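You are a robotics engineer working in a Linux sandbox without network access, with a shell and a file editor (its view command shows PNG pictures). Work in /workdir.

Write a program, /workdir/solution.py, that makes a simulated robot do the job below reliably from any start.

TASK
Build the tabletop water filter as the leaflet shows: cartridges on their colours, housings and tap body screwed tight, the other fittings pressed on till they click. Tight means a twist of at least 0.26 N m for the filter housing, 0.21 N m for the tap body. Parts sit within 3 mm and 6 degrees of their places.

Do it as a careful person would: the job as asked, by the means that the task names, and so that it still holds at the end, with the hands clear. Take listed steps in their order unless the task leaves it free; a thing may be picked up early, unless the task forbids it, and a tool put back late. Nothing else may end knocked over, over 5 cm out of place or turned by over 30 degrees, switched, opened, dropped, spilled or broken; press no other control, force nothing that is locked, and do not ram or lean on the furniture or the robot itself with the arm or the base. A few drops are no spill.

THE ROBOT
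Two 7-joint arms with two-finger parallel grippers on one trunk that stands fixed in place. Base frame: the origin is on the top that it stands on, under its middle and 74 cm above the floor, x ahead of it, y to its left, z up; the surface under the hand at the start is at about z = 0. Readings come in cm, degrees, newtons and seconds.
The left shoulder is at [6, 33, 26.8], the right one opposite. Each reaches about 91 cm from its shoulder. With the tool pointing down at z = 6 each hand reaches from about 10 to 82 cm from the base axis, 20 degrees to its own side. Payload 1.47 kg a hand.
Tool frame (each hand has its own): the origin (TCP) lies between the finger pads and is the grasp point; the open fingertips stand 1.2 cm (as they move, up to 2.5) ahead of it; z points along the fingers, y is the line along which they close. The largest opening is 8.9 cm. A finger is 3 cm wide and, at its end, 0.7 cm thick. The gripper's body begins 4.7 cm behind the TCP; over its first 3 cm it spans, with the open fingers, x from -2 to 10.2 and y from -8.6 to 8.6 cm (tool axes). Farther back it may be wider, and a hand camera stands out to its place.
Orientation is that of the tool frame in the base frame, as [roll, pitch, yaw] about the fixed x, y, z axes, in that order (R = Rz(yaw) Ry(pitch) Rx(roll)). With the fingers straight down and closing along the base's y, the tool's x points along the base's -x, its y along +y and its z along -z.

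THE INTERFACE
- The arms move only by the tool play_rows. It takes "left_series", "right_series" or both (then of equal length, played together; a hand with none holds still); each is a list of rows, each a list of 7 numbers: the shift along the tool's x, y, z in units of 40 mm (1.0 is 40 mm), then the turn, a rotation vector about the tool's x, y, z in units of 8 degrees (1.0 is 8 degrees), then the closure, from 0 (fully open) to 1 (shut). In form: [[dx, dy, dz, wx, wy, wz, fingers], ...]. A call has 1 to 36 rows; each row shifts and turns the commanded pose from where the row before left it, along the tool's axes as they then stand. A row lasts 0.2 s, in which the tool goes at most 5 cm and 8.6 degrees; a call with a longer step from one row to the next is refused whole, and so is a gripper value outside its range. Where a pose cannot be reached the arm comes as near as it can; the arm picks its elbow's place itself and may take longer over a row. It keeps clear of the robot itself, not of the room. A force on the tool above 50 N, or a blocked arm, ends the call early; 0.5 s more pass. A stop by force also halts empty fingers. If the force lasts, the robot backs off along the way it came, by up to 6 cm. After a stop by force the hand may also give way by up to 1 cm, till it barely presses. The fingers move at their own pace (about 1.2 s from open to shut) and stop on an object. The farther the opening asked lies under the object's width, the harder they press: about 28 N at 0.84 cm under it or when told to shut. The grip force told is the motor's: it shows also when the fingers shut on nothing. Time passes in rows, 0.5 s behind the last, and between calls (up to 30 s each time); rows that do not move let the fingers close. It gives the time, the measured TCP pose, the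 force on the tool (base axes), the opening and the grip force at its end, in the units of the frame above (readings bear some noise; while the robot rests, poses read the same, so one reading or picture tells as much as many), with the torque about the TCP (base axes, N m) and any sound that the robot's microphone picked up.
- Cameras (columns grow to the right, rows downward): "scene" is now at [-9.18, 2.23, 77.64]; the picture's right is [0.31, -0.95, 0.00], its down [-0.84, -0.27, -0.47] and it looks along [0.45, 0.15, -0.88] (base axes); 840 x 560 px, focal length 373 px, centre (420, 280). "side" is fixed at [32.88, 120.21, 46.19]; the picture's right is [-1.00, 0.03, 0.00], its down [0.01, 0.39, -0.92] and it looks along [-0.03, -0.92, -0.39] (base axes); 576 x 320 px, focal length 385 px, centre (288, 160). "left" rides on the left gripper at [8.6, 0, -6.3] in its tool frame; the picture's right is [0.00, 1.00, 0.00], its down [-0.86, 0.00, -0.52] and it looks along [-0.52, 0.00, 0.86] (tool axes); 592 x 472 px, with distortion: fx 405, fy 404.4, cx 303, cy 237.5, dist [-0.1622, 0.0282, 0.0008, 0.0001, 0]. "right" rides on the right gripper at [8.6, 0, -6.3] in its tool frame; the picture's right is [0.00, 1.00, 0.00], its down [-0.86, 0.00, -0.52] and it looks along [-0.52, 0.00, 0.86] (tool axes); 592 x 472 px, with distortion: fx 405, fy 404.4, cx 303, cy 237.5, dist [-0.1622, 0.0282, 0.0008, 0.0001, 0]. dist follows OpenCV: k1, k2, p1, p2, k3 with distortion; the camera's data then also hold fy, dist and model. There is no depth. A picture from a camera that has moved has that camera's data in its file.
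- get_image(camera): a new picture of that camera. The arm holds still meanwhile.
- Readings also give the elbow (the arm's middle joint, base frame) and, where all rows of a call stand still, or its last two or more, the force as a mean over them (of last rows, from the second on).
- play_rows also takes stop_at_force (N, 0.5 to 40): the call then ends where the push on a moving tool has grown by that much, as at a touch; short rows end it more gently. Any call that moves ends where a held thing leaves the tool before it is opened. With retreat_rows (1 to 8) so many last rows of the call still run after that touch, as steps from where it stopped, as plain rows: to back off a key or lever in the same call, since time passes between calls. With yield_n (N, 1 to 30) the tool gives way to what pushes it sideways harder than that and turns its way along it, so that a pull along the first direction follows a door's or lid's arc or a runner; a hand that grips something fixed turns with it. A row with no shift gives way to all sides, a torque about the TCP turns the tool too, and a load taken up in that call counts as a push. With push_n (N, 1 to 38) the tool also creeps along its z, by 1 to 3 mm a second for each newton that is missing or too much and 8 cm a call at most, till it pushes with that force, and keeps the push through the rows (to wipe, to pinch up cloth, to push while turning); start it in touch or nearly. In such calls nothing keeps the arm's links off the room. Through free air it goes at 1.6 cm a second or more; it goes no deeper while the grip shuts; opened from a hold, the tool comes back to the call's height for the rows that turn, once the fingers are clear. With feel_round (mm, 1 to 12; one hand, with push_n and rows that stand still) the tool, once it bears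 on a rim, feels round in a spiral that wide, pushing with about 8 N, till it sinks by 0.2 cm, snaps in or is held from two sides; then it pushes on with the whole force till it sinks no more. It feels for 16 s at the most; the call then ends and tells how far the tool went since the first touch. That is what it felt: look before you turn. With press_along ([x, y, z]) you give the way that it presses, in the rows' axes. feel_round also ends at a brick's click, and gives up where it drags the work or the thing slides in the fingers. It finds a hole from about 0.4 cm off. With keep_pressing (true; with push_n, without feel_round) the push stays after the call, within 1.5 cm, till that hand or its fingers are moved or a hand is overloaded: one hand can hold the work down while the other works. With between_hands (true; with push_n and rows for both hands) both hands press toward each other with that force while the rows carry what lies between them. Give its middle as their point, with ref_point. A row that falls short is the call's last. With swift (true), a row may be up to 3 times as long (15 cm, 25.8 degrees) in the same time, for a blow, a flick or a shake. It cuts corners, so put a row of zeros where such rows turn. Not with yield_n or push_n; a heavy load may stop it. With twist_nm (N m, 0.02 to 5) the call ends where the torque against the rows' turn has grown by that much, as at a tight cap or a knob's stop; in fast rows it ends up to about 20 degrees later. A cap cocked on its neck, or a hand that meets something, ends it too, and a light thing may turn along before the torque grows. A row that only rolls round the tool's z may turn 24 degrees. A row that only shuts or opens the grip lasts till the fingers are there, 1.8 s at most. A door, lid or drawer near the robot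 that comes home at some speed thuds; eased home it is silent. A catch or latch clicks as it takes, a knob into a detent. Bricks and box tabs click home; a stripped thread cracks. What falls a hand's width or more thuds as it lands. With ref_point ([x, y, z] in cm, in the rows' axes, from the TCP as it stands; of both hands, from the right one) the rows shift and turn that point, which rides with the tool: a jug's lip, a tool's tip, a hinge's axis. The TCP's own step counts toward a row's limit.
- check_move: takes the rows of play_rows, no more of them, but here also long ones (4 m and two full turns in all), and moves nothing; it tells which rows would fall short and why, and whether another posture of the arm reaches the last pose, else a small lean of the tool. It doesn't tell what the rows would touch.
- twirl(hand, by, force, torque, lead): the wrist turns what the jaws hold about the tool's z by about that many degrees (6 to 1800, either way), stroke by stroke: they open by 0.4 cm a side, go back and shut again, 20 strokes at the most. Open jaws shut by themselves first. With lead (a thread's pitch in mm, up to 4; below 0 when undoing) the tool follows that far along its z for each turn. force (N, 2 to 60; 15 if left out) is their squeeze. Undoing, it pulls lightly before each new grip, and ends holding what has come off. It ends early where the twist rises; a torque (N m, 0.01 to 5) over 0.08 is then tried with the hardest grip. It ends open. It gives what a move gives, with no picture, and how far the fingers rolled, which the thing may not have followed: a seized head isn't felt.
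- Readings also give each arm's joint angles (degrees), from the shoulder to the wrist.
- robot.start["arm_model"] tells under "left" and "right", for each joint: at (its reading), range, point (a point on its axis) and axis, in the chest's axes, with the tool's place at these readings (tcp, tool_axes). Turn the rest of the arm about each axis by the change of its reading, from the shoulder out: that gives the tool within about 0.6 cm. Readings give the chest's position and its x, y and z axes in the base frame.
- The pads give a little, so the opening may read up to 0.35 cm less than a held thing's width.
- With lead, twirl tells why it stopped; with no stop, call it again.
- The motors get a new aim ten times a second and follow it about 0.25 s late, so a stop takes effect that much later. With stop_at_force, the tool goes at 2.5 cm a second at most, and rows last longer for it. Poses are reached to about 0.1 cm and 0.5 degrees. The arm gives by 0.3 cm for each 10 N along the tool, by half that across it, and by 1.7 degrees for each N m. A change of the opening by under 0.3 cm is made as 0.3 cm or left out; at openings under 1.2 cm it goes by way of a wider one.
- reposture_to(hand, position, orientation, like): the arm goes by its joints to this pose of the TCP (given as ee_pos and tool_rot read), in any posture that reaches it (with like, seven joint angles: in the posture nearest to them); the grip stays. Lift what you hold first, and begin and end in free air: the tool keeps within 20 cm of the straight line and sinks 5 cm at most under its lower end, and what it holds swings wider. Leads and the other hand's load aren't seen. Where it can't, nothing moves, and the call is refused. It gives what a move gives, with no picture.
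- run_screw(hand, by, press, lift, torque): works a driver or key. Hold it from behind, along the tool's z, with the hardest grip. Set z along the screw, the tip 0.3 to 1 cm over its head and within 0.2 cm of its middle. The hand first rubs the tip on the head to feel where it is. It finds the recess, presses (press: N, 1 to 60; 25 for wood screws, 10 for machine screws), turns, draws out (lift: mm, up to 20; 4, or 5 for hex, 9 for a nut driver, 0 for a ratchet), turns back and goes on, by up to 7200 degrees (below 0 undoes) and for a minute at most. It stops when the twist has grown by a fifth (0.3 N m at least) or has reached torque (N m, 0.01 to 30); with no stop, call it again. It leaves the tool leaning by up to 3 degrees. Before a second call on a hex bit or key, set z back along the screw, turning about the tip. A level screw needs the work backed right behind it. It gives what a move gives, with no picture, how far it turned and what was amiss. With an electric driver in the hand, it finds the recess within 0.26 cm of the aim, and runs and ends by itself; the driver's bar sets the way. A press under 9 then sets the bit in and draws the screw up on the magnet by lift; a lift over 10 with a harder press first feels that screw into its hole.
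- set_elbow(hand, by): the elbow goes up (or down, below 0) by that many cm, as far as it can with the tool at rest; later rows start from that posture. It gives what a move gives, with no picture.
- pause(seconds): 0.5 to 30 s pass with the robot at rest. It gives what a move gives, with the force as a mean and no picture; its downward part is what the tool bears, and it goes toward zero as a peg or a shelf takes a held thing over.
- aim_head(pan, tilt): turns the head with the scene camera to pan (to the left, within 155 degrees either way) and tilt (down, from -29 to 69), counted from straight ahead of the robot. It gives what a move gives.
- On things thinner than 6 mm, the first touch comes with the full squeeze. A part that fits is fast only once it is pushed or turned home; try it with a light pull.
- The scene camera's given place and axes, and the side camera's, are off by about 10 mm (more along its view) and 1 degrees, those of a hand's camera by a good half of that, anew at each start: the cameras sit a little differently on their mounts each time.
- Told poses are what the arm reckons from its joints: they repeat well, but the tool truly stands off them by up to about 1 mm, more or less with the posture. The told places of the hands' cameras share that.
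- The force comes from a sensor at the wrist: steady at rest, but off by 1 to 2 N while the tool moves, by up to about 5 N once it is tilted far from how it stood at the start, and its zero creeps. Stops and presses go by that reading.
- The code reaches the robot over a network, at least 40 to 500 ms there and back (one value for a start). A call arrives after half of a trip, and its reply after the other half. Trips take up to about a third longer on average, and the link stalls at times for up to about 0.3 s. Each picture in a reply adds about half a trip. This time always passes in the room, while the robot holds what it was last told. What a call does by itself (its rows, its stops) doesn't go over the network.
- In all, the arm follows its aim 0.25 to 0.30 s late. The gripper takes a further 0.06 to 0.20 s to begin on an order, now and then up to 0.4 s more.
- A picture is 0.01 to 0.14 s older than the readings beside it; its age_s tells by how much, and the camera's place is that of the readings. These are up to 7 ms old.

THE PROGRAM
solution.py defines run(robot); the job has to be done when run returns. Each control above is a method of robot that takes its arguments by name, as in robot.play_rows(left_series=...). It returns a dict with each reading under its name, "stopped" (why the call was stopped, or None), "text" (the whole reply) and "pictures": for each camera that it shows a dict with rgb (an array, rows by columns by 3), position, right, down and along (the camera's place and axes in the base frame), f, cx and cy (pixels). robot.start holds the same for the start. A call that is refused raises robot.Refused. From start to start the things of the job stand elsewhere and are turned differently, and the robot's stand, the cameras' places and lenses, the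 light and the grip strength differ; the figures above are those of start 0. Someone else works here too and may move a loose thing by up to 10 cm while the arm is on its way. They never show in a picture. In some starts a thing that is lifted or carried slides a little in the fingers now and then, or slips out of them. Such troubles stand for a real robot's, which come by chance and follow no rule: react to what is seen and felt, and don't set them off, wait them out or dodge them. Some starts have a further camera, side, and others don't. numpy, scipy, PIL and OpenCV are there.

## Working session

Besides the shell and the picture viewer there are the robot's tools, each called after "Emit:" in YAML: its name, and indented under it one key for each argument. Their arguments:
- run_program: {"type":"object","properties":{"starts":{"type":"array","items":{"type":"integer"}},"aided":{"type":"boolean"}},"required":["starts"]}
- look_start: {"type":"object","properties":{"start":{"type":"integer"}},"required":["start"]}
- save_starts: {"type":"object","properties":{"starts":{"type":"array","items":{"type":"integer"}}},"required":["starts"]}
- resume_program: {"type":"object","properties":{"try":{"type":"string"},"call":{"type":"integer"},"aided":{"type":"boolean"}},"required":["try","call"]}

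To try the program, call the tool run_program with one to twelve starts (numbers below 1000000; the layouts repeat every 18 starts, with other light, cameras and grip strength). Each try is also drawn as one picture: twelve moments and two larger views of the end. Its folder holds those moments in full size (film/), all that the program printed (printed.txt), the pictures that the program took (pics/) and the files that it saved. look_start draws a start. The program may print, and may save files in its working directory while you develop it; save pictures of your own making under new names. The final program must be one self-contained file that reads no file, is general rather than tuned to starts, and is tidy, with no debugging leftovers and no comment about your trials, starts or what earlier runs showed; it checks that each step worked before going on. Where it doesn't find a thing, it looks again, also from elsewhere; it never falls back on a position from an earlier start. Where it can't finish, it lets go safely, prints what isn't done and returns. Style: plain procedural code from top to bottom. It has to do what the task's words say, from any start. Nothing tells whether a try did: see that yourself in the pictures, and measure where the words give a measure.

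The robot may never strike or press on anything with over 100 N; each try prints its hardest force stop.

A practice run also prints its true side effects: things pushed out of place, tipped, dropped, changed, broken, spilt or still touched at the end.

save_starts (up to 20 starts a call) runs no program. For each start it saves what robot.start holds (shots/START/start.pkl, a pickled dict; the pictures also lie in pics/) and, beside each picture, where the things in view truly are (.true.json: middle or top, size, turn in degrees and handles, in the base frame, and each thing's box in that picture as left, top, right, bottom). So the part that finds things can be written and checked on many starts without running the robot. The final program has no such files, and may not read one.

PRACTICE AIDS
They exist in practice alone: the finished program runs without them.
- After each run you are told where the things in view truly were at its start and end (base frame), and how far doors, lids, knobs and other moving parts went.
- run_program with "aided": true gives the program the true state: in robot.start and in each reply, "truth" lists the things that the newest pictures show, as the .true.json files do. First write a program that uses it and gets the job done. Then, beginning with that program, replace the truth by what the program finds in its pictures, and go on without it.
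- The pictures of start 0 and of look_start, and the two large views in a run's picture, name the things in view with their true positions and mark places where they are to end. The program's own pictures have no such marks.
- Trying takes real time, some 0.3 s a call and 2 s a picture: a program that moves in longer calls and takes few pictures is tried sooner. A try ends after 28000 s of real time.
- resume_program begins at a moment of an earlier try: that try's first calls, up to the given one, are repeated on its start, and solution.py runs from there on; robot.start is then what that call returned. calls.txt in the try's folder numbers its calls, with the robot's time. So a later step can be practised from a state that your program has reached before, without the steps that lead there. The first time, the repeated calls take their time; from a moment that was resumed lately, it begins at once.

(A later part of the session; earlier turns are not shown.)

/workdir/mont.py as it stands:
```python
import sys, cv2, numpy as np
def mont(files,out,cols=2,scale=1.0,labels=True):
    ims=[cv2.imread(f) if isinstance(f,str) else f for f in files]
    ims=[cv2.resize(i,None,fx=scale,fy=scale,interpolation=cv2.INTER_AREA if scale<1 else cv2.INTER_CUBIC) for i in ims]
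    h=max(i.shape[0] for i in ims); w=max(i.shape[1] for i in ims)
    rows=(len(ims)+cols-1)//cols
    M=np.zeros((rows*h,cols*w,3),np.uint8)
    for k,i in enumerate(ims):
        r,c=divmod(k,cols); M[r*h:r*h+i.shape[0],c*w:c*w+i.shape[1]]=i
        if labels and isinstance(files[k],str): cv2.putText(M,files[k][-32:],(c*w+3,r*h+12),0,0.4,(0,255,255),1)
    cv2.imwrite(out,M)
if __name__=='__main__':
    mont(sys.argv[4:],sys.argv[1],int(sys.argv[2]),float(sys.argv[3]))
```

```bash
cd /workdir; tail -qn1 runs/00[5-8]*/printed.txt; cat runs/005*/printed.txt | cut -c1-900
```

```text
total 1798269066.3413565 264.9138882160187
total 1798269071.9767847 195.69684481620789
total 1798269072.0655296 193.81001925468445
total 1798269070.668362 211.12060570716858
t: 3.0
left_ee_pos: [26.93, 50.86, 33.99]
left_tool_rot: [179.9, 0.3, 126.1]
left_contact_force: [-0.3, 0.3, 0.0]
left_torque: [-0.03, -0.03, 0.0]
left_opening: 8.87
left_gripper_force: 0.1
left_joint angles: [101.2, -102.9, -17.6, 119.1, -49.2, 156.7, -175.5]
left_elbow: [13.29, 61.8, 25.1]
left hand out of reach, approached as far as the arm can: row 11 (row 11: the arm would meet the robot's body; short by 0.9 cm and 1.0 degrees)
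right_ee_pos: [42.23, -19.06, 25.71]
right_tool_rot: [180.0, 0.0, 180.0]
right_contact_force: [0.0, 0.0, 0.1]
right_torque: [0.0, 0.0, 0.0]
right_opening: 8.87
right_gripper_force: 0.0
right_joint angles: [81.1, -28.8, -51.1, 128.3, -23.2, 72.2, -138.8]
right_elbow: [8.29, -44.7, 54.07]
left joints allow a turn about the tool's z of: [0.0, -360.0]
chest position: [0.02, 0.0, 26.81]
chest axes: [[1.0, 0.0, 0.0], [0.0, 1.0, 0.0], [0.0, 0.0, 1.0]]
head pan, tilt: [-0.3, 60.9]
CHECK left [7, 22, 10] {'stopped': None, 'text': "left hand would fall short: row 1 (row 1: the arm would meet the robot's body; short by 23.0 cm and 29.0 degrees; no clear posture reaches the last pose from here)", 'left hand would fall short': "row 1 (row 1: the arm would meet the robot's body; short by 23.0 cm and 29.0 degrees; no clear posture reaches the last pose from here)", 'pictures': {}} 2.27
CHECK left [20, 31.5, 3] {'stopped': None, 'text': 'left hand would fall short: row 2 (row 2: joint 2, 4 at its end (1 is at the shoulder); short by 6.1 cm and 23.0 degrees; no clear posture reaches the last pose from here; it does with the tool turned by [0.0, 30.0, 0.0] degrees about the base axes)', 'left hand would fall short': 'row 2 (row 2: joint 2, 4 at its end (1 is at the shoulder); short by 6.1 cm and 23.0 degrees; no clear posture reaches the last pose from here; it does with the tool turned by [0.0, 30.0, 0.0] degrees about the base axes)', 'pictures': {}} 1.71
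CHECK left [30, 40, 10] {'stopped': None, 'text': 'every row is in reach', 'every row is in reach': '', 'pictures': {}} 1.46
CHECK left [90, 40, 10] {'stopped': None, 'text': "left hand would fall short: row 1 (row 1: the arm would meet the robot's body; short by 53.7 cm and 43.0 degrees; no clear posture reaches the last pose from here)", 'left hand would fall short': "row 1 (row 1: the arm would meet the robot's body; short by 53.7 cm and 43.0 degrees; no clear posture reaches the last pose from here)", 'pictures': {}} 2.11
CHECK right [7, 22, 10] {'stopped': None, 'text': "right hand would fall short: row 1 (row 1: the arm would meet the robot's body; short by 4.8 cm and 0.0 degrees; no clear posture reaches the last pose from here)", 'right hand would fall short': "row 1 (row 1: the arm would meet the robot's body; short by 4.8 cm and 0.0 degrees; no clear posture reaches the last pose from here)", 'pictures': {}} 6.21
b0 [33.   1.5 25.7]
8.8 [33.04, 1.42, 25.74] [179.9, -25.3, 179.9] [94.5, 12.8, -57.4, 102.3, 25.4, 92.2, -147.9] 15.9
b1 [34.9  9.5 15.8]
12.1 [34.91, 9.55, 15.86] [-180.0, -24.8, 179.9] [85.3, 34.1, -48.4, 93.1, 39.6, 87.2, -152.7] 16.0
b2 [34.9 -6.5 15.8]
14.9 [34.92, -6.52, 15.8] [-179.8, -24.9, -179.8] [92.6, 12.5, -60.9, 120.0, 23.4, 77.9, -159.9] 12.9
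b3 [24.7  1.5 19.2]
18.3 [24.78, 1.51, 19.19] [179.9, 4.8, 179.8] [102.1, -17.2, -36.6, 137.8, -17.8, 55.5, -103.3] 14.8
b4 [31.6  3.9 21.4]
21.5 [31.62, 4.0, 21.43] [179.9, -15.0, 135.2] [96.8, -5.4, -47.0, 124.7, 13.0, 58.3, -92.1] 14.0
b5 [34.   2.5 25.7]
24.6 [33.97, 2.47, 25.67] [179.8, -25.0, 89.9] [85.6, -21.4, -37.4, 136.8, 5.2, 41.6, -45.2] 16.0
b6 [34.   8.2 18.3]
27.3 [33.98, 8.26, 18.3] [-180.0, 0.0, 90.0] [88.3, 9.5, -34.0, 114.9, 6.3, 57.3, -38.8] 13.4
b7 [36.4  3.9 21.4]
30.4 [36.37, 3.9, 21.41] [-180.0, -15.0, 45.1] [90.1, -9.1, -38.2, 131.8, -11.1, 40.9, 14.0] 13.5
b8 [33.9  1.5 25.7]
33.6 [33.89, 1.45, 25.68] [-179.7, -27.7, -0.3] [77.9, -16.3, -15.7, 133.9, -36.4, 53.8, 82.5] 14.9
b9 [32.5  9.5 15.8]
36.1 [32.49, 9.49, 15.81] [179.8, -28.1, 0.2] [78.2, 5.2, -12.2, 127.9, -38.4, 41.9, 94.0] 11.9
b10 [32.5 -6.5 15.8]
39.5 [32.39, -6.51, 15.77] [179.8, -28.1, 0.3] [73.2, -22.8, -19.8, 155.6, -50.8, 40.0, 91.9] 13.6
b11 [35.7 -0.2 23.6]
43.4 [35.81, -0.2, 23.58] [179.9, -19.8, -45.0] [73.1, -2.6, -15.7, 119.3, -21.4, 69.1, 111.2] 15.6
b12 [34.   0.9 23.7]
46.6 [33.92, 0.86, 23.75] [180.0, -25.2, -90.2] [76.5, 11.5, -20.6, 101.3, -9.8, 89.0, 147.7] 12.2
48.5 [33.91, 0.86, 23.72] [179.9, -25.2, -90.0] 5.5
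53.2 [33.91, 0.86, 23.72] [179.9, -25.2, -90.0] 18.4
61.2 [33.91, 0.86, 23.72] [179.9, -25.2, -90.0] 28.6
total 1798269066.3413565 264.9138882160187
t: 2.7
left_ee_pos: [26.06, 51.13, 34.92]
left_tool_rot: [-180.0, 0.3, 126.1]
left_contact_force: [0.0, 0.0, 0.0]
left_torque: [0.0, -0.01, 0.01]
left_opening: 8.88
left_gripper_force: 0.1
left_joint angles: [99.8, -101.3, -17.1, 117.9, -47.5, 156.5, -175.7]
left_elbow: [12.59, 61.99, 26.0]
left hand out of reach, approached as far as the arm can: row 10 (row 10: the arm would meet the robot's body; short by 3.9 cm and 6.0 degrees)
right_ee_pos: [44.43, -12.73, 28.85]
right_tool_rot: [-179.9, 0.0, -179.7]
right_contact_force: [-0.1, 0.0, 0.1]
right_torque: [0.01, -0.02, 0.0]
right_opening: 8.88
right_gripper_force: 0.1
right_joint angles: [47.0, -8.9, -17.9, 116.2, -3.0, 72.4, -150.0]
right_elbow: [7.4, -33.8, 56.5]
left joints allow a turn about the tool's z of: [0.0, -360.0]
chest position: [0.0, 0.01, 26.79]
chest axes: [[1.0, -0.0001, 0.0], [0.0001, 1.0, 0.0], [0.0, 0.0, 1.0]]
head pan, tilt: [6.6, 60.5]
CHECK left [7, 22, 10] {'stopped': None, 'text': "left hand would fall short: row 1 (row 1: the arm would meet the robot's body; short by 23.8 cm and 30.0 degrees; no clear posture reaches the last pose from here)", 'left hand would fall short': "row 1 (row 1: the arm would meet the robot's body; short by 23.8 cm and 30.0 degrees; no clear posture reaches the last pose from here)", 'pictures': {}} 1.03
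CHECK left [20, 31.5, 3] {'stopped': None, 'text': "left hand would fall short: row 2 (row 2: the arm would meet the robot's body; short by 16.7 cm and 63.0 degrees; no clear posture reaches the last pose from here; it does with the tool turned by [0.0, 30.0, 0.0] degrees about the base axes)", 'left hand would fall short': "row 2 (row 2: the arm would meet the robot's body; short by 16.7 cm and 63.0 degrees; no clear posture reaches the last pose from here; it does with the tool turned by [0.0, 30.0, 0.0] degrees about the base axes)", 'pictures': {}} 1.28
CHECK left [30, 40, 10] {'stopped': None, 'text': 'every row is in reach', 'every row is in reach': '', 'pictures': {}} 0.67
CHECK left [90, 40, 10] {'stopped': None, 'text': "left hand would fall short: row 1 (row 1: the arm would meet the robot's body; short by 51.7 cm and 41.0 degrees; no clear posture reaches the last pose from here)", 'left hand would fall short': "row 1 (row 1: the arm would meet the robot's body; short by 51.7 cm and 41.0 degrees; no clear posture reaches the last pose from here)", 'pictures': {}} 1.03
CHECK right [7, 22, 10] {'stopped': None, 'text': "right hand would fall short: row 1 (row 1: the arm would meet the robot's body; short by 4.9 cm and 0.0 degrees; no clear posture reaches the last pose from here)", 'right hand would fall short': "row 1 (row 1: the arm would meet the robot's body; short by 4.9 cm and 0.0 degrees; no clear posture reaches the last pose from here)", 'pictures': {}} 2.53
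b0 [31.4  3.3 25.7]
5.3 [31.35, 3.3, 25.71] [180.0, -25.1, 179.9] [53.5, 7.5, -8.7, 103.0, 18.6, 88.1, -138.8] 11.3
b1 [33.3 11.3 15.8]
7.1 [33.41, 11.37, 15.86] [-179.9, -24.9, -180.0] [56.2, 26.2, -7.5, 93.6, 22.3, 78.6, -138.9] 10.4
b2 [33.3 -4.7 15.8]
9.3 [33.24, -4.82, 15.75] [180.0, -24.9, 179.9] [48.4, 5.5, -11.2, 121.8, 16.4, 73.8, -150.4] 10.1
b3 [23.1  3.3 19.2]
11.0 [23.11, 3.39, 19.21] [179.9, 4.9, -179.7] [59.6, -12.0, 7.1, 136.4, -3.7, 53.5, -111.6] 10.5
b4 [30.   5.7 21.4]
13.3 [30.05, 5.61, 21.46] [-180.0, -15.0, 135.0] [51.9, -3.2, -0.4, 124.2, 17.6, 58.5, -92.6] 10.0
b5 [32.4  4.3 25.7]
15.6 [32.35, 4.27, 25.57] [-179.8, -25.0, 89.7] [51.4, -16.0, -2.4, 135.8, 22.9, 43.3, -55.2] 9.7
b6 [32.4 10.  18.3]
17.3 [32.52, 10.01, 18.33] [179.7, -0.1, 89.8] [52.8, 9.1, 5.9, 113.6, -1.4, 57.2, -30.5] 12.1
b7 [34.8  5.7 21.4]
19.6 [34.79, 5.74, 21.43] [-179.9, -14.8, 44.9] [49.7, -6.1, 4.3, 130.7, -2.8, 40.8, 11.1] 10.7
b8 [32.3  3.3 25.7]
21.9 [32.25, 3.32, 25.73] [-179.8, -28.2, 0.1] [42.6, -15.2, 20.2, 133.1, -25.7, 50.4, 77.3] 12.0
b9 [30.9 11.3 15.8]
23.8 [30.75, 11.37, 15.71] [179.9, -27.9, 0.0] [43.7, 8.0, 26.4, 124.6, -42.9, 46.5, 99.4] 9.9
b10 [30.9 -4.7 15.8]
25.8 [30.89, -4.84, 15.86] [179.9, -27.9, -0.1] [42.4, -21.6, 15.0, 155.9, -33.1, 33.9, 83.2] 9.6
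b11 [34.1  1.6 23.6]
28.1 [34.06, 1.65, 23.63] [179.9, -20.1, -44.9] [38.8, -1.2, 21.4, 117.6, -20.1, 70.2, 113.0] 11.7
b12 [32.4  2.7 23.7]
30.4 [32.39, 2.7, 23.65] [-180.0, -25.0, -89.9] [41.9, 13.2, 20.5, 99.0, -15.8, 91.4, 155.6] 11.7
31.5 [32.4, 2.69, 23.64] [-180.0, -25.1, -89.8] 2.8
35.7 [32.4, 2.69, 23.64] [-180.0, -25.1, -89.8] 13.2
43.4 [32.4, 2.69, 23.64] [-180.0, -25.1, -89.8] 23.6
total 1798269071.9767847 195.69684481620789
t: 2.2
left_ee_pos: [26.91, 51.08, 34.77]
left_tool_rot: [-179.9, 0.2, 127.3]
left_contact_force: [-0.1, 0.0, -0.1]
left_torque: [0.02, -0.01, -0.01]
left_opening: 8.88
left_gripper_force: 0.0
left_joint angles: [100.6, -101.3, -17.8, 117.5, -49.2, 156.5, -175.2]
left_elbow: [13.03, 61.91, 26.0]
left hand out of reach, approached as far as the arm can: row 8 (row 8: the arm would meet the robot's body; short by 0.4 cm and 1.0 degrees)
right_ee_pos: [35.7, -16.07, 31.74]
right_tool_rot: [180.0, 0.0, -180.0]
right_contact_force: [0.0, -0.1, 0.1]
right_torque: [0.01, 0.0, 0.0]
right_opening: 8.88
right_gripper_force: 0.0
right_joint angles: [59.9, -29.8, -23.4, 127.5, -11.5, 80.4, -138.8]
right_elbow: [2.61, -42.99, 54.58]
left joints allow a turn about the tool's z of: [0.0, -360.0]
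chest position: [-0.0, -0.01, 26.79]
chest axes: [[1.0, -0.0001, 0.0], [0.0001, 1.0, 0.0], [0.0, 0.0, 1.0]]
head pan, tilt: [-0.8, 65.2]
CHECK left [7, 22, 10] {'stopped': None, 'text': "left hand would fall short: row 1 (row 1: the arm would meet the robot's body; short by 23.2 cm and 28.0 degrees; no clear posture reaches the last pose from here)", 'left hand would fall short': "row 1 (row 1: the arm would meet the robot's body; short by 23.2 cm and 28.0 degrees; no clear posture reaches the last pose from here)", 'pictures': {}} 1.11
CHECK left [20, 31.5, 3] {'stopped': None, 'text': 'left hand would fall short: row 2 (row 2: joint 2, 4 at its end (1 is at the shoulder); short by 6.3 cm and 23.0 degrees; no clear posture reaches the last pose from here; it does with the tool turned by [0.0, 30.0, 0.0] degrees about the base axes)', 'left hand would fall short': 'row 2 (row 2: joint 2, 4 at its end (1 is at the shoulder); short by 6.3 cm and 23.0 degrees; no clear posture reaches the last pose from here; it does with the tool turned by [0.0, 30.0, 0.0] degrees about the base axes)', 'pictures': {}} 1.32
CHECK left [30, 40, 10] {'stopped': None, 'text': 'every row is in reach', 'every row is in reach': '', 'pictures': {}} 0.7
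CHECK left [90, 40, 10] {'stopped': None, 'text': "left hand would fall short: row 1 (row 1: the arm would meet the robot's body; short by 51.7 cm and 40.0 degrees; no clear posture reaches the last pose from here)", 'left hand would fall short': "row 1 (row 1: the arm would meet the robot's body; short by 51.7 cm and 40.0 degrees; no clear posture reaches the last pose from here)", 'pictures': {}} 0.98
CHECK right [7, 22, 10] {'stopped': None, 'text': 'right hand would fall short: row 1 (row 1: the arm would meet the other arm; short by 5.2 cm and 0.0 degrees; no clear posture reaches the last pose from here)', 'right hand would fall short': 'row 1 (row 1: the arm would meet the other arm; short by 5.2 cm and 0.0 degrees; no clear posture reaches the last pose from here)', 'pictures': {}} 3.16
b0 [27.  -1.3 25.7]
4.6 [26.95, -1.28, 25.69] [-179.7, -25.1, 179.9] [68.6, -5.0, -22.2, 117.2, 16.0, 85.4, -137.0] 8.9
b1 [28.9  6.7 15.8]
6.3 [28.97, 6.71, 15.86] [180.0, -25.0, 179.9] [68.1, 14.9, -18.9, 110.6, 24.5, 74.0, -141.5] 10.4
b2 [28.9 -9.3 15.8]
8.2 [28.87, -9.3, 15.75] [179.6, -24.9, -180.0] [60.1, -6.5, -23.5, 135.1, 13.2, 71.3, -149.3] 10.2
b3 [18.7 -1.3 19.2]
9.9 [18.67, -1.24, 19.22] [-180.0, 5.1, 180.0] [71.0, -24.0, -0.1, 146.9, -5.9, 55.6, -105.7] 8.7
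b4 [25.6  1.1 21.4]
12.2 [25.66, 1.03, 21.38] [-179.9, -14.8, 135.0] [63.2, -15.5, -9.9, 136.7, 14.3, 57.3, -89.1] 13.1
b5 [28.  -0.3 25.7]
14.5 [27.96, -0.31, 25.62] [-179.8, -25.2, 89.9] [53.6, -29.6, -4.2, 146.9, 20.2, 44.9, -52.5] 9.1
b6 [28.   5.4 18.3]
16.2 [28.12, 5.44, 18.33] [-180.0, 0.1, 90.1] [51.5, -1.9, 8.6, 126.8, 0.2, 55.2, -30.2] 11.2
b7 [30.4  1.1 21.4]
18.4 [30.29, 0.99, 21.44] [-179.7, -15.1, 44.9] [44.7, -19.3, 10.4, 143.3, 1.7, 40.8, 8.8] 10.9
b8 [27.9 -1.3 25.7]
20.7 [27.92, -1.2, 25.73] [179.7, -28.0, 0.1] [32.0, -31.1, 32.1, 143.5, -11.3, 50.7, 68.2] 12.1
b9 [26.5  6.7 15.8]
22.6 [26.36, 6.73, 15.71] [179.6, -28.0, 0.3] [18.5, -5.0, 53.6, 137.1, -34.6, 42.6, 97.3] 9.4
b10 [26.5 -9.3 15.8]
24.6 [26.49, -9.31, 15.75] [-179.7, -28.0, 0.0] [36.6, -40.6, 28.0, 168.2, -10.9, 34.9, 68.9] 10.7
b11 [29.7 -3.  23.6]
26.9 [29.65, -3.04, 23.59] [179.9, -20.1, -44.9] [18.1, -17.6, 40.7, 130.5, -8.9, 67.6, 105.6] 9.4
b12 [28.  -1.9 23.7]
29.2 [28.1, -1.85, 23.7] [-179.7, -24.9, -90.0] [12.7, 1.0, 49.6, 113.8, -12.2, 88.0, 155.3] 11.7
30.4 [28.09, -1.86, 23.68] [-179.8, -24.9, -90.4] 4.3
34.6 [28.09, -1.86, 23.69] [-179.8, -24.9, -90.4] 15.1
42.3 [28.09, -1.86, 23.68] [-179.8, -24.9, -90.4] 22.4
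total 1798269072.0655296 193.81001925468445
t: 2.3
left_ee_pos: [26.81, 51.27, 34.82]
left_tool_rot: [179.8, 0.4, 127.4]
left_contact_force: [-0.1, -0.1, 0.4]
left_torque: [0.04, -0.02, 0.0]
left_opening: 8.87
left_gripper_force: 0.1
left_joint angles: [100.4, -101.4, -17.5, 117.6, -49.3, 156.6, -175.6]
left_elbow: [12.9, 61.89, 25.9]
left hand out of reach, approached as far as the arm can: row 8 (row 8: the arm would meet the robot's body; short by 0.4 cm and 1.0 degrees)
right_ee_pos: [37.77, -10.35, 34.59]
right_tool_rot: [-180.0, 0.0, -180.0]
right_contact_force: [0.0, 0.1, 0.0]
right_torque: [-0.01, 0.0, 0.0]
right_opening: 8.87
right_gripper_force: 0.0
right_joint angles: [50.0, -17.5, -12.2, 115.0, -3.7, 82.2, -141.1]
right_elbow: [4.29, -36.71, 56.28]
left joints allow a turn about the tool's z of: [0.0, -360.0]
chest position: [0.01, -0.0, 26.8]
chest axes: [[1.0, -0.0001, 0.0], [0.0001, 1.0, 0.0], [0.0, 0.0, 1.0]]
head pan, tilt: [8.9, 61.5]
CHECK left [7, 22, 10] {'stopped': None, 'text': "left hand would fall short: row 1 (row 1: the arm would meet the robot's body; short by 23.5 cm and 28.0 degrees; no clear posture reaches the last pose from here)", 'left hand would fall short': "row 1 (row 1: the arm would meet the robot's body; short by 23.5 cm and 28.0 degrees; no clear posture reaches the last pose from here)", 'pictures': {}} 1.38
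CHECK left [20, 31.5, 3] {'stopped': None, 'text': 'left hand would fall short: row 2 (row 2: joint 2, 4 at its end (1 is at the shoulder); short by 6.3 cm and 23.0 degrees; no clear posture reaches the last pose from here; it does with the tool turned by [0.0, 30.0, 0.0] degrees about the base axes)', 'left hand would fall short': 'row 2 (row 2: joint 2, 4 at its end (1 is at the shoulder); short by 6.3 cm and 23.0 degrees; no clear posture reaches the last pose from here; it does with the tool turned by [0.0, 30.0, 0.0] degrees about the base axes)', 'pictures': {}} 1.41
CHECK left [30, 40, 10] {'stopped': None, 'text': 'every row is in reach', 'every row is in reach': '', 'pictures': {}} 1.07
CHECK left [90, 40, 10] {'stopped': None, 'text': "left hand would fall short: row 1 (row 1: the arm would meet the robot's body; short by 51.8 cm and 40.0 degrees; no clear posture reaches the last pose from here)", 'left hand would fall short': "row 1 (row 1: the arm would meet the robot's body; short by 51.8 cm and 40.0 degrees; no clear posture reaches the last pose from here)", 'pictures': {}} 1.37
CHECK right [7, 22, 10] {'stopped': None, 'text': 'right hand would fall short: row 1 (row 1: the arm would meet the other arm; short by 5.5 cm and 0.0 degrees; no clear posture reaches the last pose from here)', 'right hand would fall short': 'row 1 (row 1: the arm would meet the other arm; short by 5.5 cm and 0.0 degrees; no clear posture reaches the last pose from here)', 'pictures': {}} 3.86
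b0 [28.   6.5 25.7]
6.1 [28.0, 6.58, 25.72] [180.0, -24.9, -179.9] [55.9, 7.7, -5.3, 103.0, 19.7, 86.1, -133.9] 12.3
b1 [29.9 14.5 15.8]
8.1 [29.95, 14.44, 15.76] [179.9, -25.0, 180.0] [58.4, 26.6, -4.5, 93.3, 22.7, 76.6, -134.5] 10.9
b2 [29.9 -1.5 15.8]
10.2 [29.83, -1.47, 15.95] [179.9, -25.2, -180.0] [50.8, 4.7, -7.6, 122.8, 18.5, 72.5, -145.5] 9.2
b3 [19.7  6.5 19.2]
12.6 [19.71, 6.49, 19.06] [-180.0, 5.2, 179.9] [62.4, -8.5, 10.5, 133.0, -4.3, 53.9, -104.7] 11.1
b4 [26.6  8.9 21.4]
15.3 [26.66, 8.88, 21.42] [-179.8, -14.9, 134.9] [54.5, -1.9, 3.1, 122.9, 17.5, 57.1, -86.6] 11.7
b5 [29.   7.5 25.7]
18.0 [28.93, 7.54, 25.66] [-179.9, -25.0, 90.2] [53.6, -15.3, 2.1, 135.4, 22.4, 41.0, -49.2] 14.7
b6 [29.  13.2 18.3]
20.2 [29.02, 13.18, 18.31] [179.9, 0.0, 89.9] [54.9, 11.3, 9.2, 110.8, -2.2, 58.0, -24.8] 9.0
b7 [31.4  8.9 21.4]
22.9 [31.41, 8.96, 21.43] [-179.8, -14.9, 44.9] [52.8, -4.6, 7.1, 129.0, -4.7, 41.1, 18.2] 10.3
b8 [28.9  6.5 25.7]
25.6 [28.85, 6.41, 25.69] [-179.9, -28.2, 0.1] [48.4, -11.6, 21.1, 129.2, -27.5, 54.3, 84.2] 13.9
b9 [27.5 14.5 15.8]
27.7 [27.49, 14.65, 15.73] [179.7, -28.0, 0.2] [50.9, 12.1, 25.2, 119.1, -43.2, 51.1, 103.4] 9.9
b10 [27.5 -1.5 15.8]
30.2 [27.37, -1.63, 15.77] [-179.9, -28.1, -0.3] [50.0, -18.6, 16.0, 152.6, -34.2, 38.3, 91.9] 14.1
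b11 [30.7  4.8 23.6]
33.1 [30.73, 4.79, 23.48] [179.9, -20.1, -44.9] [46.6, 1.6, 19.5, 114.5, -20.2, 72.7, 118.6] 11.3
b12 [29.   5.9 23.7]
35.9 [28.98, 5.92, 23.78] [179.9, -24.9, -89.9] [49.7, 15.6, 17.7, 95.2, -13.8, 93.3, 159.7] 12.6
37.5 [28.97, 5.93, 23.77] [179.9, -25.0, -89.9] 3.7
41.9 [28.97, 5.93, 23.76] [179.9, -25.0, -89.9] 11.6
49.7 [28.97, 5.93, 23.76] [179.9, -25.0, -89.9] 25.8
total 1798269070.668362 211.12060570716858
```

```bash
cd /workdir
cat > u.py <<'E'
import pickle,cv2,glob,numpy as np,json
from mont import mont
from scipy.spatial.transform import Rotation as Rot
np.set_printoptions(precision=3,suppress=True,linewidth=160)
def rdir(run,st=None): return glob.glob(f'/workdir/runs/{run:03d}_start{"*" if st is None else st}')[0]
def rep(run,name,st=None): return pickle.load(open(f'{rdir(run,st)}/{name}.pkl','rb'))
def pic(run,name,st=None): return list(rep(run,name,st)['pictures'].values())[0]
def bgr(p,rot=True):
    i=np.ascontiguousarray(p['rgb'][...,::-1]); return cv2.rotate(i,cv2.ROTATE_180) if rot else i
def ray(p,uv):
    uv=np.array(uv,float).reshape(-1,1,2)
    K=np.array([[p['f'],0,p['cx']],[0,p.get('fy',p['f']),p['cy']],[0,0,1.]])
    n=cv2.undistortPointsIter(uv,K,np.array(p.get('dist',np.zeros(5)),float),None,None,(3,40,1e-6)).reshape(-1,2)
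    return n[:,:1]*p['right']+n[:,1:]*p['down']+p['along']
def onz(p,uv,z):
    d=ray(p,uv); return p['position']+d*((z-p['position'][2])/d[:,2:3])
def proj(p,X):
    X=np.array(X,float).reshape(-1,3)-p['position']
    c=np.stack([X@p['right'],X@p['down'],X@p['along']],1)
    x,y=c[:,0]/c[:,2],c[:,1]/c[:,2]
    k1,k2,p1,p2,k3=p.get('dist',np.zeros(5)); r=x*x+y*y; f=1+k1*r+k2*r*r+k3*r**3
    xd=x*f+2*p1*x*y+p2*(r+2*x*x); yd=y*f+p1*(r+2*y*y)+2*p2*x*y
    return np.stack([xd*p['f']+p['cx'],yd*p.get('fy',p['f'])+p['cy']],1)
def start(s): return pickle.load(open(f'/workdir/shots/{s}/start.pkl','rb'))
def plane(p,o,ex,ey,w,h,ppc=30,grid=0):
    """picture resampled on the plane through o; ex to the right, ey up; w x h cm"""
    xs=(np.arange(int(w*ppc))+.5)/ppc-w/2; ys=h/2-(np.arange(int(h*ppc))+.5)/ppc
    X=np.array(o,float)+xs[None,:,None]*np.array(ex,float)+ys[:,None,None]*np.array(ey,float)
    uv=proj(p,X).reshape(len(ys),len(xs),2).astype(np.float32)
    im=cv2.remap(bgr(p,False),uv[...,0],uv[...,1],cv2.INTER_CUBIC)
    if grid:
        o=im.copy()
        for x in np.arange(-int(w/2),w/2,grid): cv2.line(o,(int((x+w/2)*ppc),0),(int((x+w/2)*ppc),len(ys)),(255,255,0) if x%5 else (0,0,255),1)
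        for y in np.arange(-int(h/2),h/2,grid): cv2.line(o,(0,int((h/2-y)*ppc)),(len(xs),int((h/2-y)*ppc)),(255,255,0) if y%5 else (0,0,255),1)
        im=cv2.addWeighted(o,.3,im,.7,0)
    return im
E
python3 - <<'E'
from u import *
for n in ('b0','b5','b8'):
    r=rep(5,n,2); p=r['pictures']['right']; R=Rot.from_euler('xyz',r['right_tool_rot'],degrees=True).as_matrix()
    print(list(r.keys())[:4],R.T@(p['position']-r['right_ee_pos']),R.T@p['along'],R.T@p['right'],p['f'],p['fy'],p['cx'],p['cy'],p['dist'])
for s in (6,9,16):
    r=rep(5,'b0',s); p=r['pictures']['right']; R=Rot.from_euler('xyz',r['right_tool_rot'],degrees=True).as_matrix()
    print(R.T@(p['position']-r['right_ee_pos']),R.T@p['along'],R.T@p['right'],p['f'],p['fy'],p['cx'],p['cy'],p['dist'])
mont([plane(pic(5,n,2),(32.4,3.3,3.5),(0,-1,0),(1,0,0),36,18,30,1) for n in ('b0','b8')],'v/a.png',1)
E
```

```text
Traceback (most recent call last):
  File "<stdin>", line 3, in <module>
KeyError: 'right_tool_rot'
```

View /workdir/v/a.png

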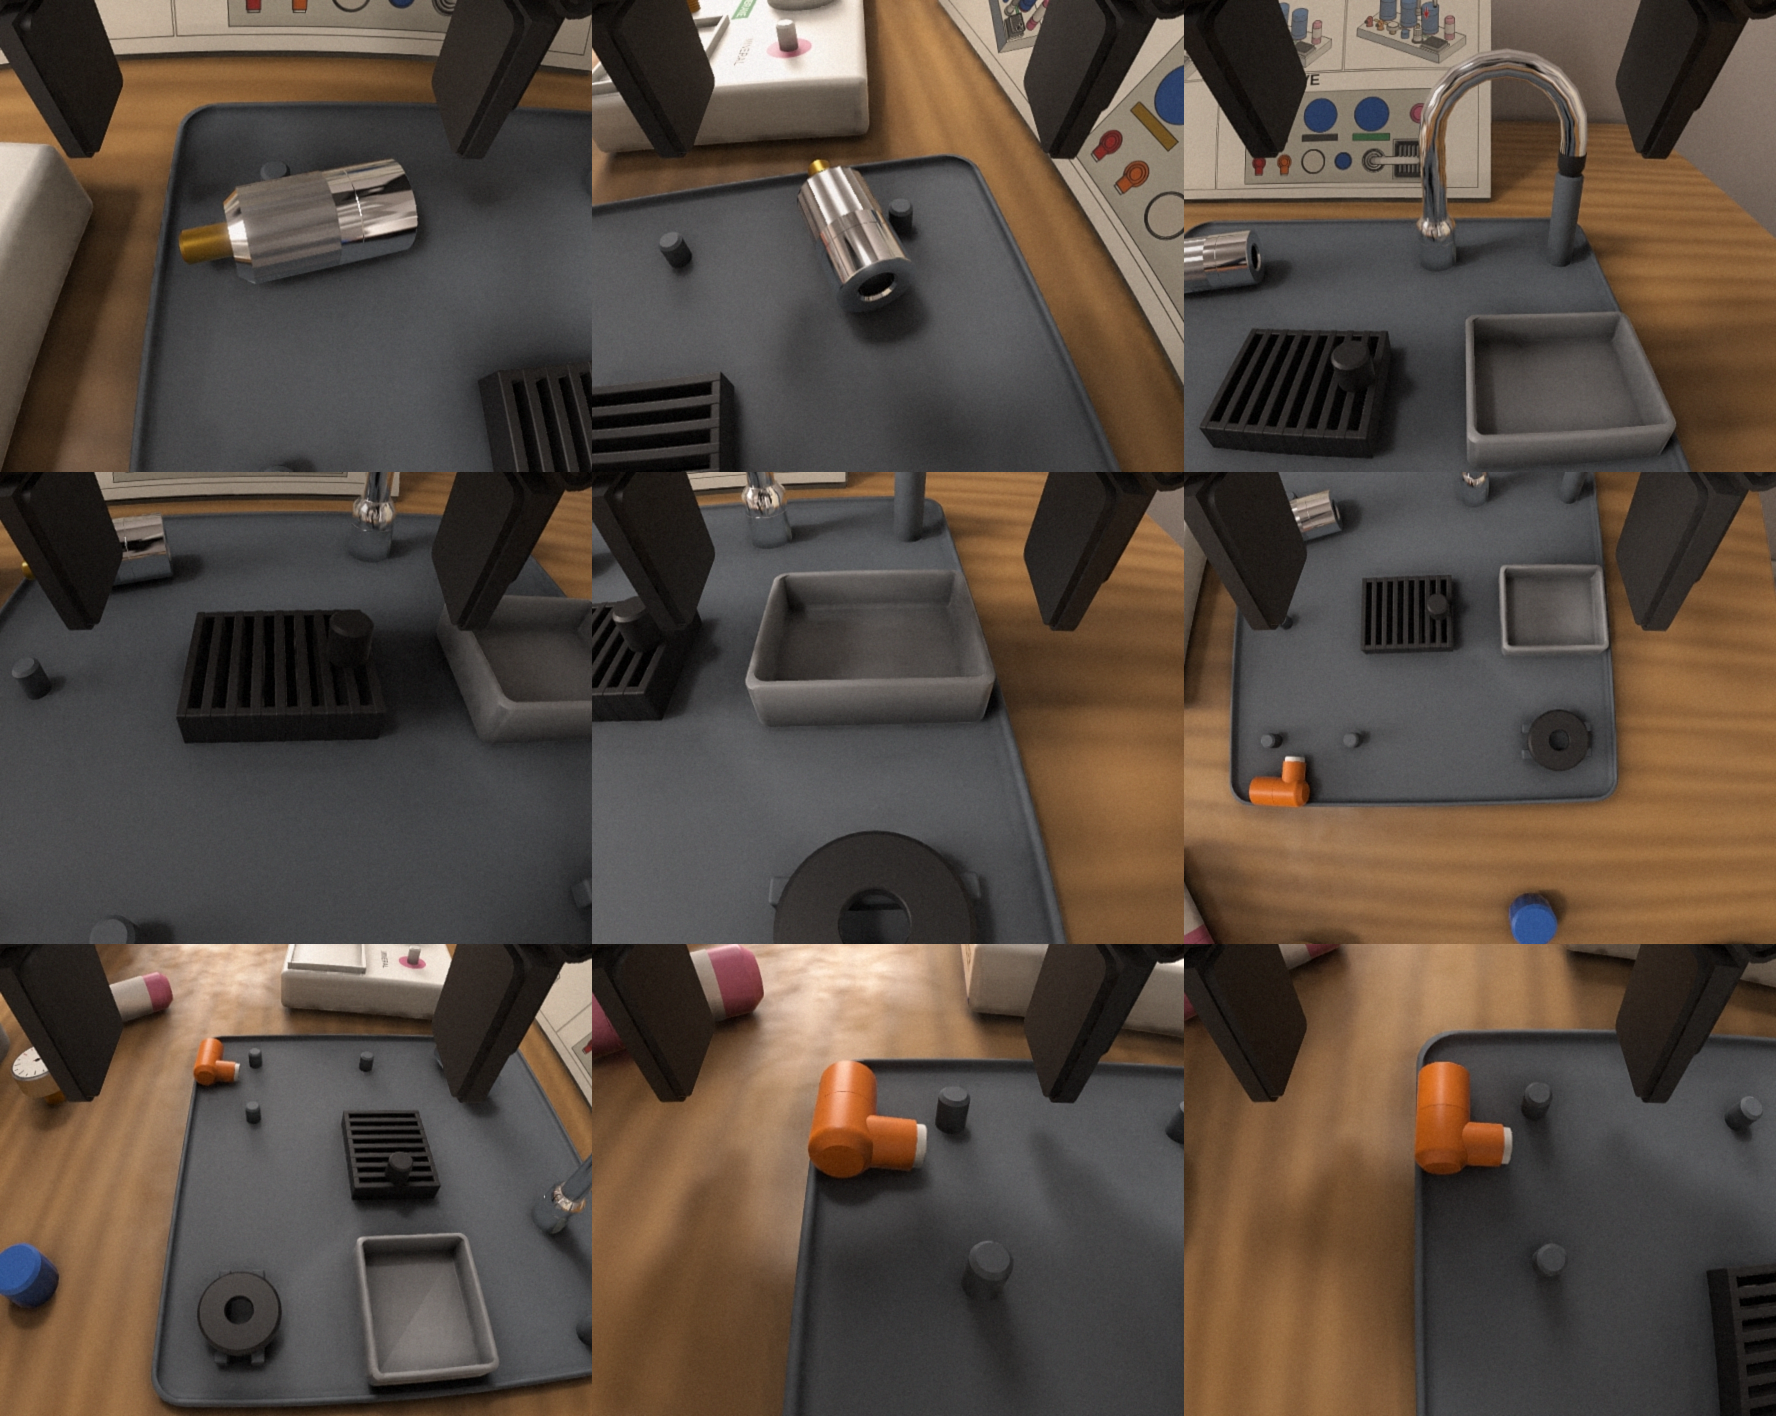

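```bash
cd /workdir && rm -f v/*.png; python3 - <<'E'
from u import *
for s in (0,1,2,5):
    r=start(s)
    for h in ('left','right'):
        p=r['pictures'][h]; R=Rot.from_euler('xyz',r[h+'_tool_rot'],degrees=True).as_matrix()
        print(R.T@(p['position']-r[h+'_ee_pos']),R.T@p['along'],R.T@p['right'],p['f'],p['fy'],p['cx'],p['cy'],p['dist'][:2])
print(rep(5,'b0',2).keys())
mont([plane(pic(5,n,2),(32.4,3.3,3.5),(0,-1,0),(1,0,0),36,18,30,1) for n in ('b0','b8')],'v/a.png',1)
E
```

```text
[ 8.68 -0.06 -6.22] [-0.517  0.002  0.856] [ 0.001  1.    -0.002] 405.0 404.4 303.0 237.5 [-0.162  0.028]
[ 8.81   0.015 -6.34 ] [-0.516  0.002  0.857] [ 0.001  1.    -0.002] 405.0 404.4 303.0 237.5 [-0.162  0.028]
[ 8.638  0.036 -6.18 ] [-0.518  0.001  0.856] [ 0.001  1.    -0.   ] 405.0 404.4 303.0 237.5 [-0.162  0.028]
[ 8.54   0.155 -6.33 ] [-0.518  0.001  0.855] [ 0.001  1.    -0.   ] 405.0 404.4 303.0 237.5 [-0.162  0.028]
[ 8.61 -0.08 -6.19] [-0.517  0.001  0.856] [ 0.001  1.    -0.   ] 405.0 404.4 303.0 237.5 [-0.162  0.028]
[ 8.781 -0.125 -6.33 ] [-0.518  0.     0.855] [ 0.  1. -0.] 405.0 404.4 303.0 237.5 [-0.162  0.028]
[ 8.629 -0.061 -6.225] [-0.517  0.     0.856] [-0.     1.    -0.001] 405.0 404.4 303.0 237.5 [-0.162  0.028]
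[ 8.829 -0.02  -6.365] [-0.517  0.001  0.856] [ 0.     1.    -0.001] 405.0 404.4 303.0 237.5 [-0.162  0.028]
dict_keys(['stopped', 'text', 'taken', 'truth', 'pictures'])
```

View /workdir/v/a.png

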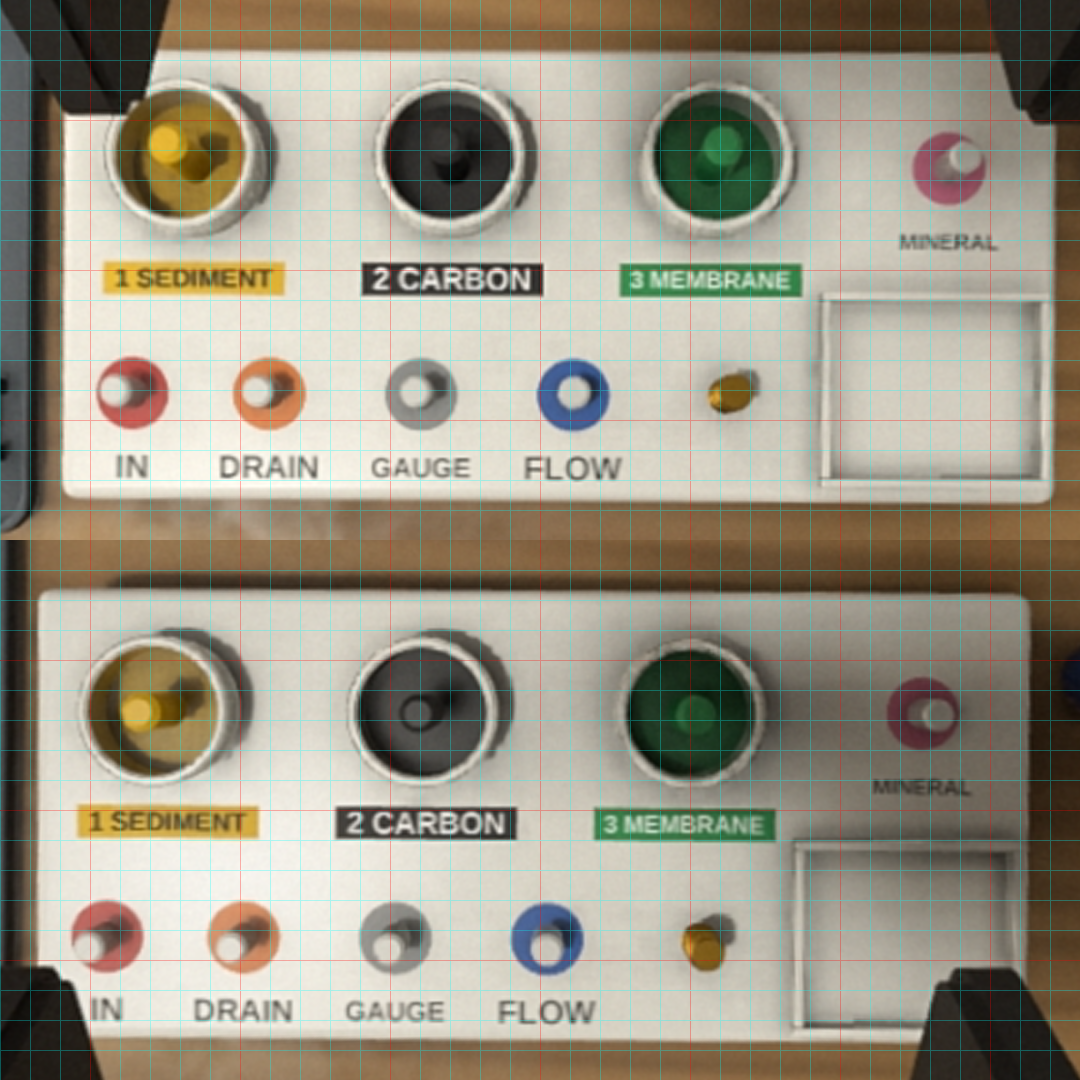

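```bash
cd /workdir && cat >> u.py <<'E'
def run5(st):
    import re,ast
    L=open(rdir(5,st)+'/printed.txt').read().split('\n'); out=[]
    for i,l in enumerate(L):
        m=re.match(r'(b\d+) \[',l)
        if m:
            a=[ast.literal_eval(x) for x in re.findall(r'\[[^\]]*\]',L[i+1])]
            p=pic(5,m.group(1),st); p['tcp']=np.array(a[0]); p['R']=Rot.from_euler('xyz',a[1],degrees=True).as_matrix(); p['q']=np.array(a[2]); out.append(p)
    return out
E
python3 - <<'E'
from u import *
for st in (2,16):
  for p in run5(st):
    R=p['R']; print(R.T@(p['position']-p['tcp']),R.T@p['along'],R.T@p['right'],p['age_s'])
E
```

```text
[ 8.746 -0.119 -6.294] [-0.516  0.001  0.856] [ 0.     1.    -0.001] 0.016
[ 8.83  -0.191 -6.22 ] [-0.517 -0.     0.856] [-0.001  1.    -0.001] 0.045
[ 8.805 -0.099 -6.287] [-0.518 -0.001  0.855] [0.001 1.    0.002] 0.044
[ 8.807 -0.11  -6.396] [-0.517  0.001  0.856] [ 0.001  1.    -0.   ] 0.044
[ 8.65  -0.198 -6.327] [-0.517 -0.001  0.856] [-0.001  1.     0.001] 0.016
[ 8.562 -0.149 -6.39 ] [-0.517  0.001  0.856] [0.002 1.    0.   ] 0.035
[ 8.5   -0.176 -6.346] [-0.518  0.001  0.855] [0.002 1.    0.001] 0.018
[ 8.443 -0.072 -6.406] [-0.517  0.003  0.856] [ 0.003  1.    -0.001] 0.02
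[ 8.519  0.085 -6.45 ] [-0.517  0.001  0.856] [ 0.002  1.    -0.   ] 0.042
[ 8.529  0.171 -6.471] [-0.517  0.     0.856] [-0.  1. -0.] 0.021
[ 8.444  0.073 -6.437] [-0.517  0.001  0.856] [0.001 1.    0.   ] 0.047
[ 8.567  0.156 -6.353] [-0.517  0.001  0.856] [0.002 1.    0.   ] 0.045
[ 8.729  0.139 -6.345] [-0.516 -0.     0.857] [0.001 1.    0.001] 0.041
[ 8.695  0.152 -6.32 ] [-0.518  0.002  0.855] [-0.001  1.    -0.003] 0.037
[ 8.727  0.121 -6.323] [-0.517  0.002  0.856] [-0.001  1.    -0.002] 0.043
[ 8.714  0.186 -6.33 ] [-0.517  0.001  0.856] [-0.002  1.    -0.002] 0.033
[ 8.689  0.119 -6.359] [-0.518  0.001  0.855] [-0.001  1.    -0.002] 0.046
[ 8.769 -0.057 -6.305] [-0.516  0.003  0.856] [ 0.001  1.    -0.002] 0.032
[ 8.722 -0.107 -6.283] [-0.516  0.     0.857] [0.001 1.    0.   ] 0.036
[ 8.69 -0.12 -6.38] [-0.514  0.001  0.858] [-0.001  1.    -0.002] 0.05
[ 8.673 -0.123 -6.331] [-0.517 -0.001  0.856] [-0.001  1.     0.   ] 0.043
[ 8.558 -0.148 -6.383] [-0.517  0.     0.856] [-0.  1. -0.] 0.049
[ 8.492 -0.092 -6.371] [-0.518 -0.002  0.856] [-0.002  1.     0.001] 0.037
[ 8.595 -0.114 -6.351] [-0.517 -0.002  0.856] [-0.003  1.     0.001] 0.037
[ 8.497  0.011 -6.4  ] [-0.518 -0.002  0.855] [-0.003  1.     0.001] 0.025
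[ 8.541  0.062 -6.359] [-0.518  0.001  0.855] [0.001 1.    0.   ] 0.041
```

```bash
cd /workdir && cat > cal1.py <<'E'
from u import *
from scipy.optimize import least_squares
from scipy.ndimage import map_coordinates
def circle(c,r,z,n=24):
    a=np.arange(n)*2*np.pi/n; d=np.stack([np.cos(a),np.sin(a),0*a],1)
    return np.array([c[0],c[1],z])+r*d,d
def rect(c,w,h,z,n=10,m=3):
    P=[];N=[]
    for s in(-1,1):
        for t in np.linspace(-.42,.42,n): P.append([c[0]+t*w,c[1]+s*h/2,z]);N.append([0,s,0])
        for t in np.linspace(-.25,.25,m): P.append([c[0]+s*w/2,c[1]+t*h,z]);N.append([s,0,0])
    return np.array(P),np.array(N,float)
G0=np.array([-14,-4.2,-9.5,-4.2,-4.4,-4.2,.7,-4.2,13.2,3.3, -12,-.35,-3.4,-.35,5.2,-.35, 1.2,6,1.05])
def model(g,z):
    L=[circle(g[2*i:2*i+2],g[16],z) for i in range(5)]+[rect(g[10+2*i:12+2*i],g[17],g[18],z) for i in range(3)]
    return np.vstack([l[0] for l in L]),np.vstack([l[1] for l in L])
def search(p,X,N,reach):
    uv=proj(p,X); t=proj(p,X+.05*np.cross([0,0,1.],N))-uv; n=np.stack([t[:,1],-t[:,0]],1); n/=np.linalg.norm(n,axis=1)[:,None]
    n*=np.sign((n*(proj(p,X+.05*N)-uv)).sum(1))[:,None]
    if 'g' not in p: p['g']=cv2.GaussianBlur(p['rgb'].astype(np.float32).min(2),(0,0),.6)
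    s=np.arange(-reach-1,reach+1.01,.5); q=uv[:,None]+s[None,:,None]*n[:,None]
    v=map_coordinates(p['g'],[q[...,1],q[...,0]],order=1,cval=np.nan)
    g=v[:,2:]-v[:,:-2]; g=np.nan_to_num(g,nan=-1); k=g[:,1:-1].argmax(1)+1; i=np.arange(len(k))
    a,b,c=g[i,k-1],g[i,k],g[i,k+1]; o=s[k+1]+.5*np.clip(.5*(a-c)/np.minimum(a-2*b+c,-1e-6),-1,1)
    ok=(b>8)&np.isfinite(v).all(1)&(v.max(1)>70)
    return uv+o[:,None]*n,n,ok
def moved(p,x):
    q=dict(p); A=np.stack([p['right'],p['down'],p['along']],1); q['position']=p['position']+A@x[:3]
    A=A@Rot.from_rotvec(x[3:]/30).as_matrix(); q['right'],q['down'],q['along']=A.T; return q
def world(X,b): return X@Rot.from_euler('z',b[2],degrees=True).as_matrix().T+[b[0],b[1],0]
def pnp(p,b,g,z):
    X,N=model(g,z); X=world(X,b); N=world(N,[0,0,b[2]])
    best=None
    for du in np.arange(-1.2,1.3,.3):
      for dv in np.arange(-1.2,1.3,.3):
        q=moved(p,np.array([du,dv,0,0,0,0])); e,n,ok=search(q,X,N,3); sc=ok.sum()
        if best is None or sc>best[0]: best=(sc,np.array([du,dv,0,0,0,0.]))
    x=best[1]
    for reach in(6,4,2,2):
        e,n,ok=search(moved(p,x),X,N,reach)
        r=least_squares(lambda x:np.r_[((proj(moved(p,x),X)-e)*n).sum(1)[ok],x*.05],x,loss='cauchy',f_scale=.4); x=r.x
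    return x,e,n,ok,np.median(abs(r.fun))
if __name__=='__main__':
  B={2:(32.4,3.3,-90),6:(28,-1.3,-90),9:(29,6.5,-90),16:(34,1.5,-90)}
  D={}
  for st,b in B.items():
    V=run5(st); D[st]=[]
    for p in V:
        x,e,n,ok,m=pnp(p,b,G0,3.5); D[st].append((p,x,e,n,ok))
  pickle.dump(D,open('cal1.pkl','wb'))
  for st,b in B.items():
    for mode in ('cam','tcp'):
        V=[]
        for p,x,e,n,ok in D[st]:
            q=dict(p)
            if mode=='tcp':
                A=np.stack([p['right'],p['down'],p['along']],1); R=A@np.array([[0,1,0],[-.8558,0,-.5173],[-.5173,0,.8558]])
                q['position']=p['tcp']+R@[8.62,0,-6.35]
            V.append(q)
        def res(y):
            g=y[10:]; X,N=model(g,y[9]); X=world(X,y[6:9])
            return np.concatenate([((proj(moved(q,y[:6]),X)-e)*n).sum(1)[ok] for q,(p,x,e,n,ok) in zip(V,D[st])]+[(g-G0)*1])
        r=least_squares(res,np.r_[np.zeros(6),b,3.5,G0],loss='cauchy',f_scale=.5)
        print(st,mode,'med',np.median(abs(r.fun)).round(3),r.x[:10]); 
        print('    ',r.x[10:].round(2))
E
python3 cal1.py
```

```text
2 cam med 0.217 [  0.334  -0.156   0.068  -0.14    0.093  -0.158  32.385   3.253 -89.996   3.879]
     [-13.88  -4.18  -9.38  -4.18  -4.39  -4.18   0.62  -4.18  12.92   3.32 -11.88  -0.38  -3.38  -0.38   5.12  -0.39   1.19   5.97   1.08]
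2 tcp med 0.272 [  0.357  -0.21   -0.058  -0.165   0.068  -0.178  32.542   3.389 -89.988   3.849]
     [-13.93  -4.2   -9.41  -4.19  -4.39  -4.2    0.64  -4.19  13.02   3.35 -11.93  -0.37  -3.38  -0.37   5.17  -0.37   1.19   6.     1.08]
6 cam med 0.265 [ -0.652  -0.262   0.101   0.045   0.079   0.338  28.045  -1.25  -90.087   3.838]
     [-13.9   -4.19  -9.39  -4.19  -4.39  -4.18   0.62  -4.19  12.95   3.33 -11.89  -0.38  -3.38  -0.37   5.13  -0.37   1.19   5.97   1.08]
6 tcp med 0.182 [ -0.66   -0.273   0.206   0.066   0.08    0.331  28.215  -1.176 -90.09    3.754]
     [-13.89  -4.19  -9.39  -4.18  -4.38  -4.18   0.62  -4.19  12.94   3.33 -11.89  -0.38  -3.38  -0.38   5.13  -0.38   1.19   5.97   1.08]
9 cam med 0.196 [ -0.366   0.331  -0.262  -0.053   0.002   0.178  29.061   6.56  -90.053   3.814]
     [-13.87  -4.19  -9.38  -4.18  -4.38  -4.18   0.62  -4.18  12.9    3.31 -11.88  -0.38  -3.38  -0.38   5.11  -0.38   1.18   5.95   1.07]
9 tcp med 0.227 [ -0.189   0.185  -0.243  -0.17   -0.171   0.208  29.191   6.668 -90.086   3.797]
     [-13.88  -4.18  -9.38  -4.18  -4.38  -4.18   0.62  -4.18  12.91   3.31 -11.87  -0.38  -3.38  -0.38   5.11  -0.38   1.18   5.95   1.07]
16 cam med 0.162 [ -0.603  -0.029  -0.484  -0.118   0.025   0.208  34.146   1.81  -89.943   3.809]
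     [-13.88  -4.17  -9.38  -4.17  -4.38  -4.18   0.62  -4.18  12.91   3.3  -11.88  -0.37  -3.38  -0.38   5.11  -0.39   1.19   5.97   1.08]
16 tcp med 0.207 [ -0.605  -0.037  -0.47   -0.098   0.029   0.317  34.23    1.688 -90.159   3.746]
     [-13.9   -4.17  -9.39  -4.18  -4.38  -4.18   0.63  -4.19  12.93   3.31 -11.9   -0.37  -3.38  -0.38   5.13  -0.38   1.19   5.98   1.08]
```

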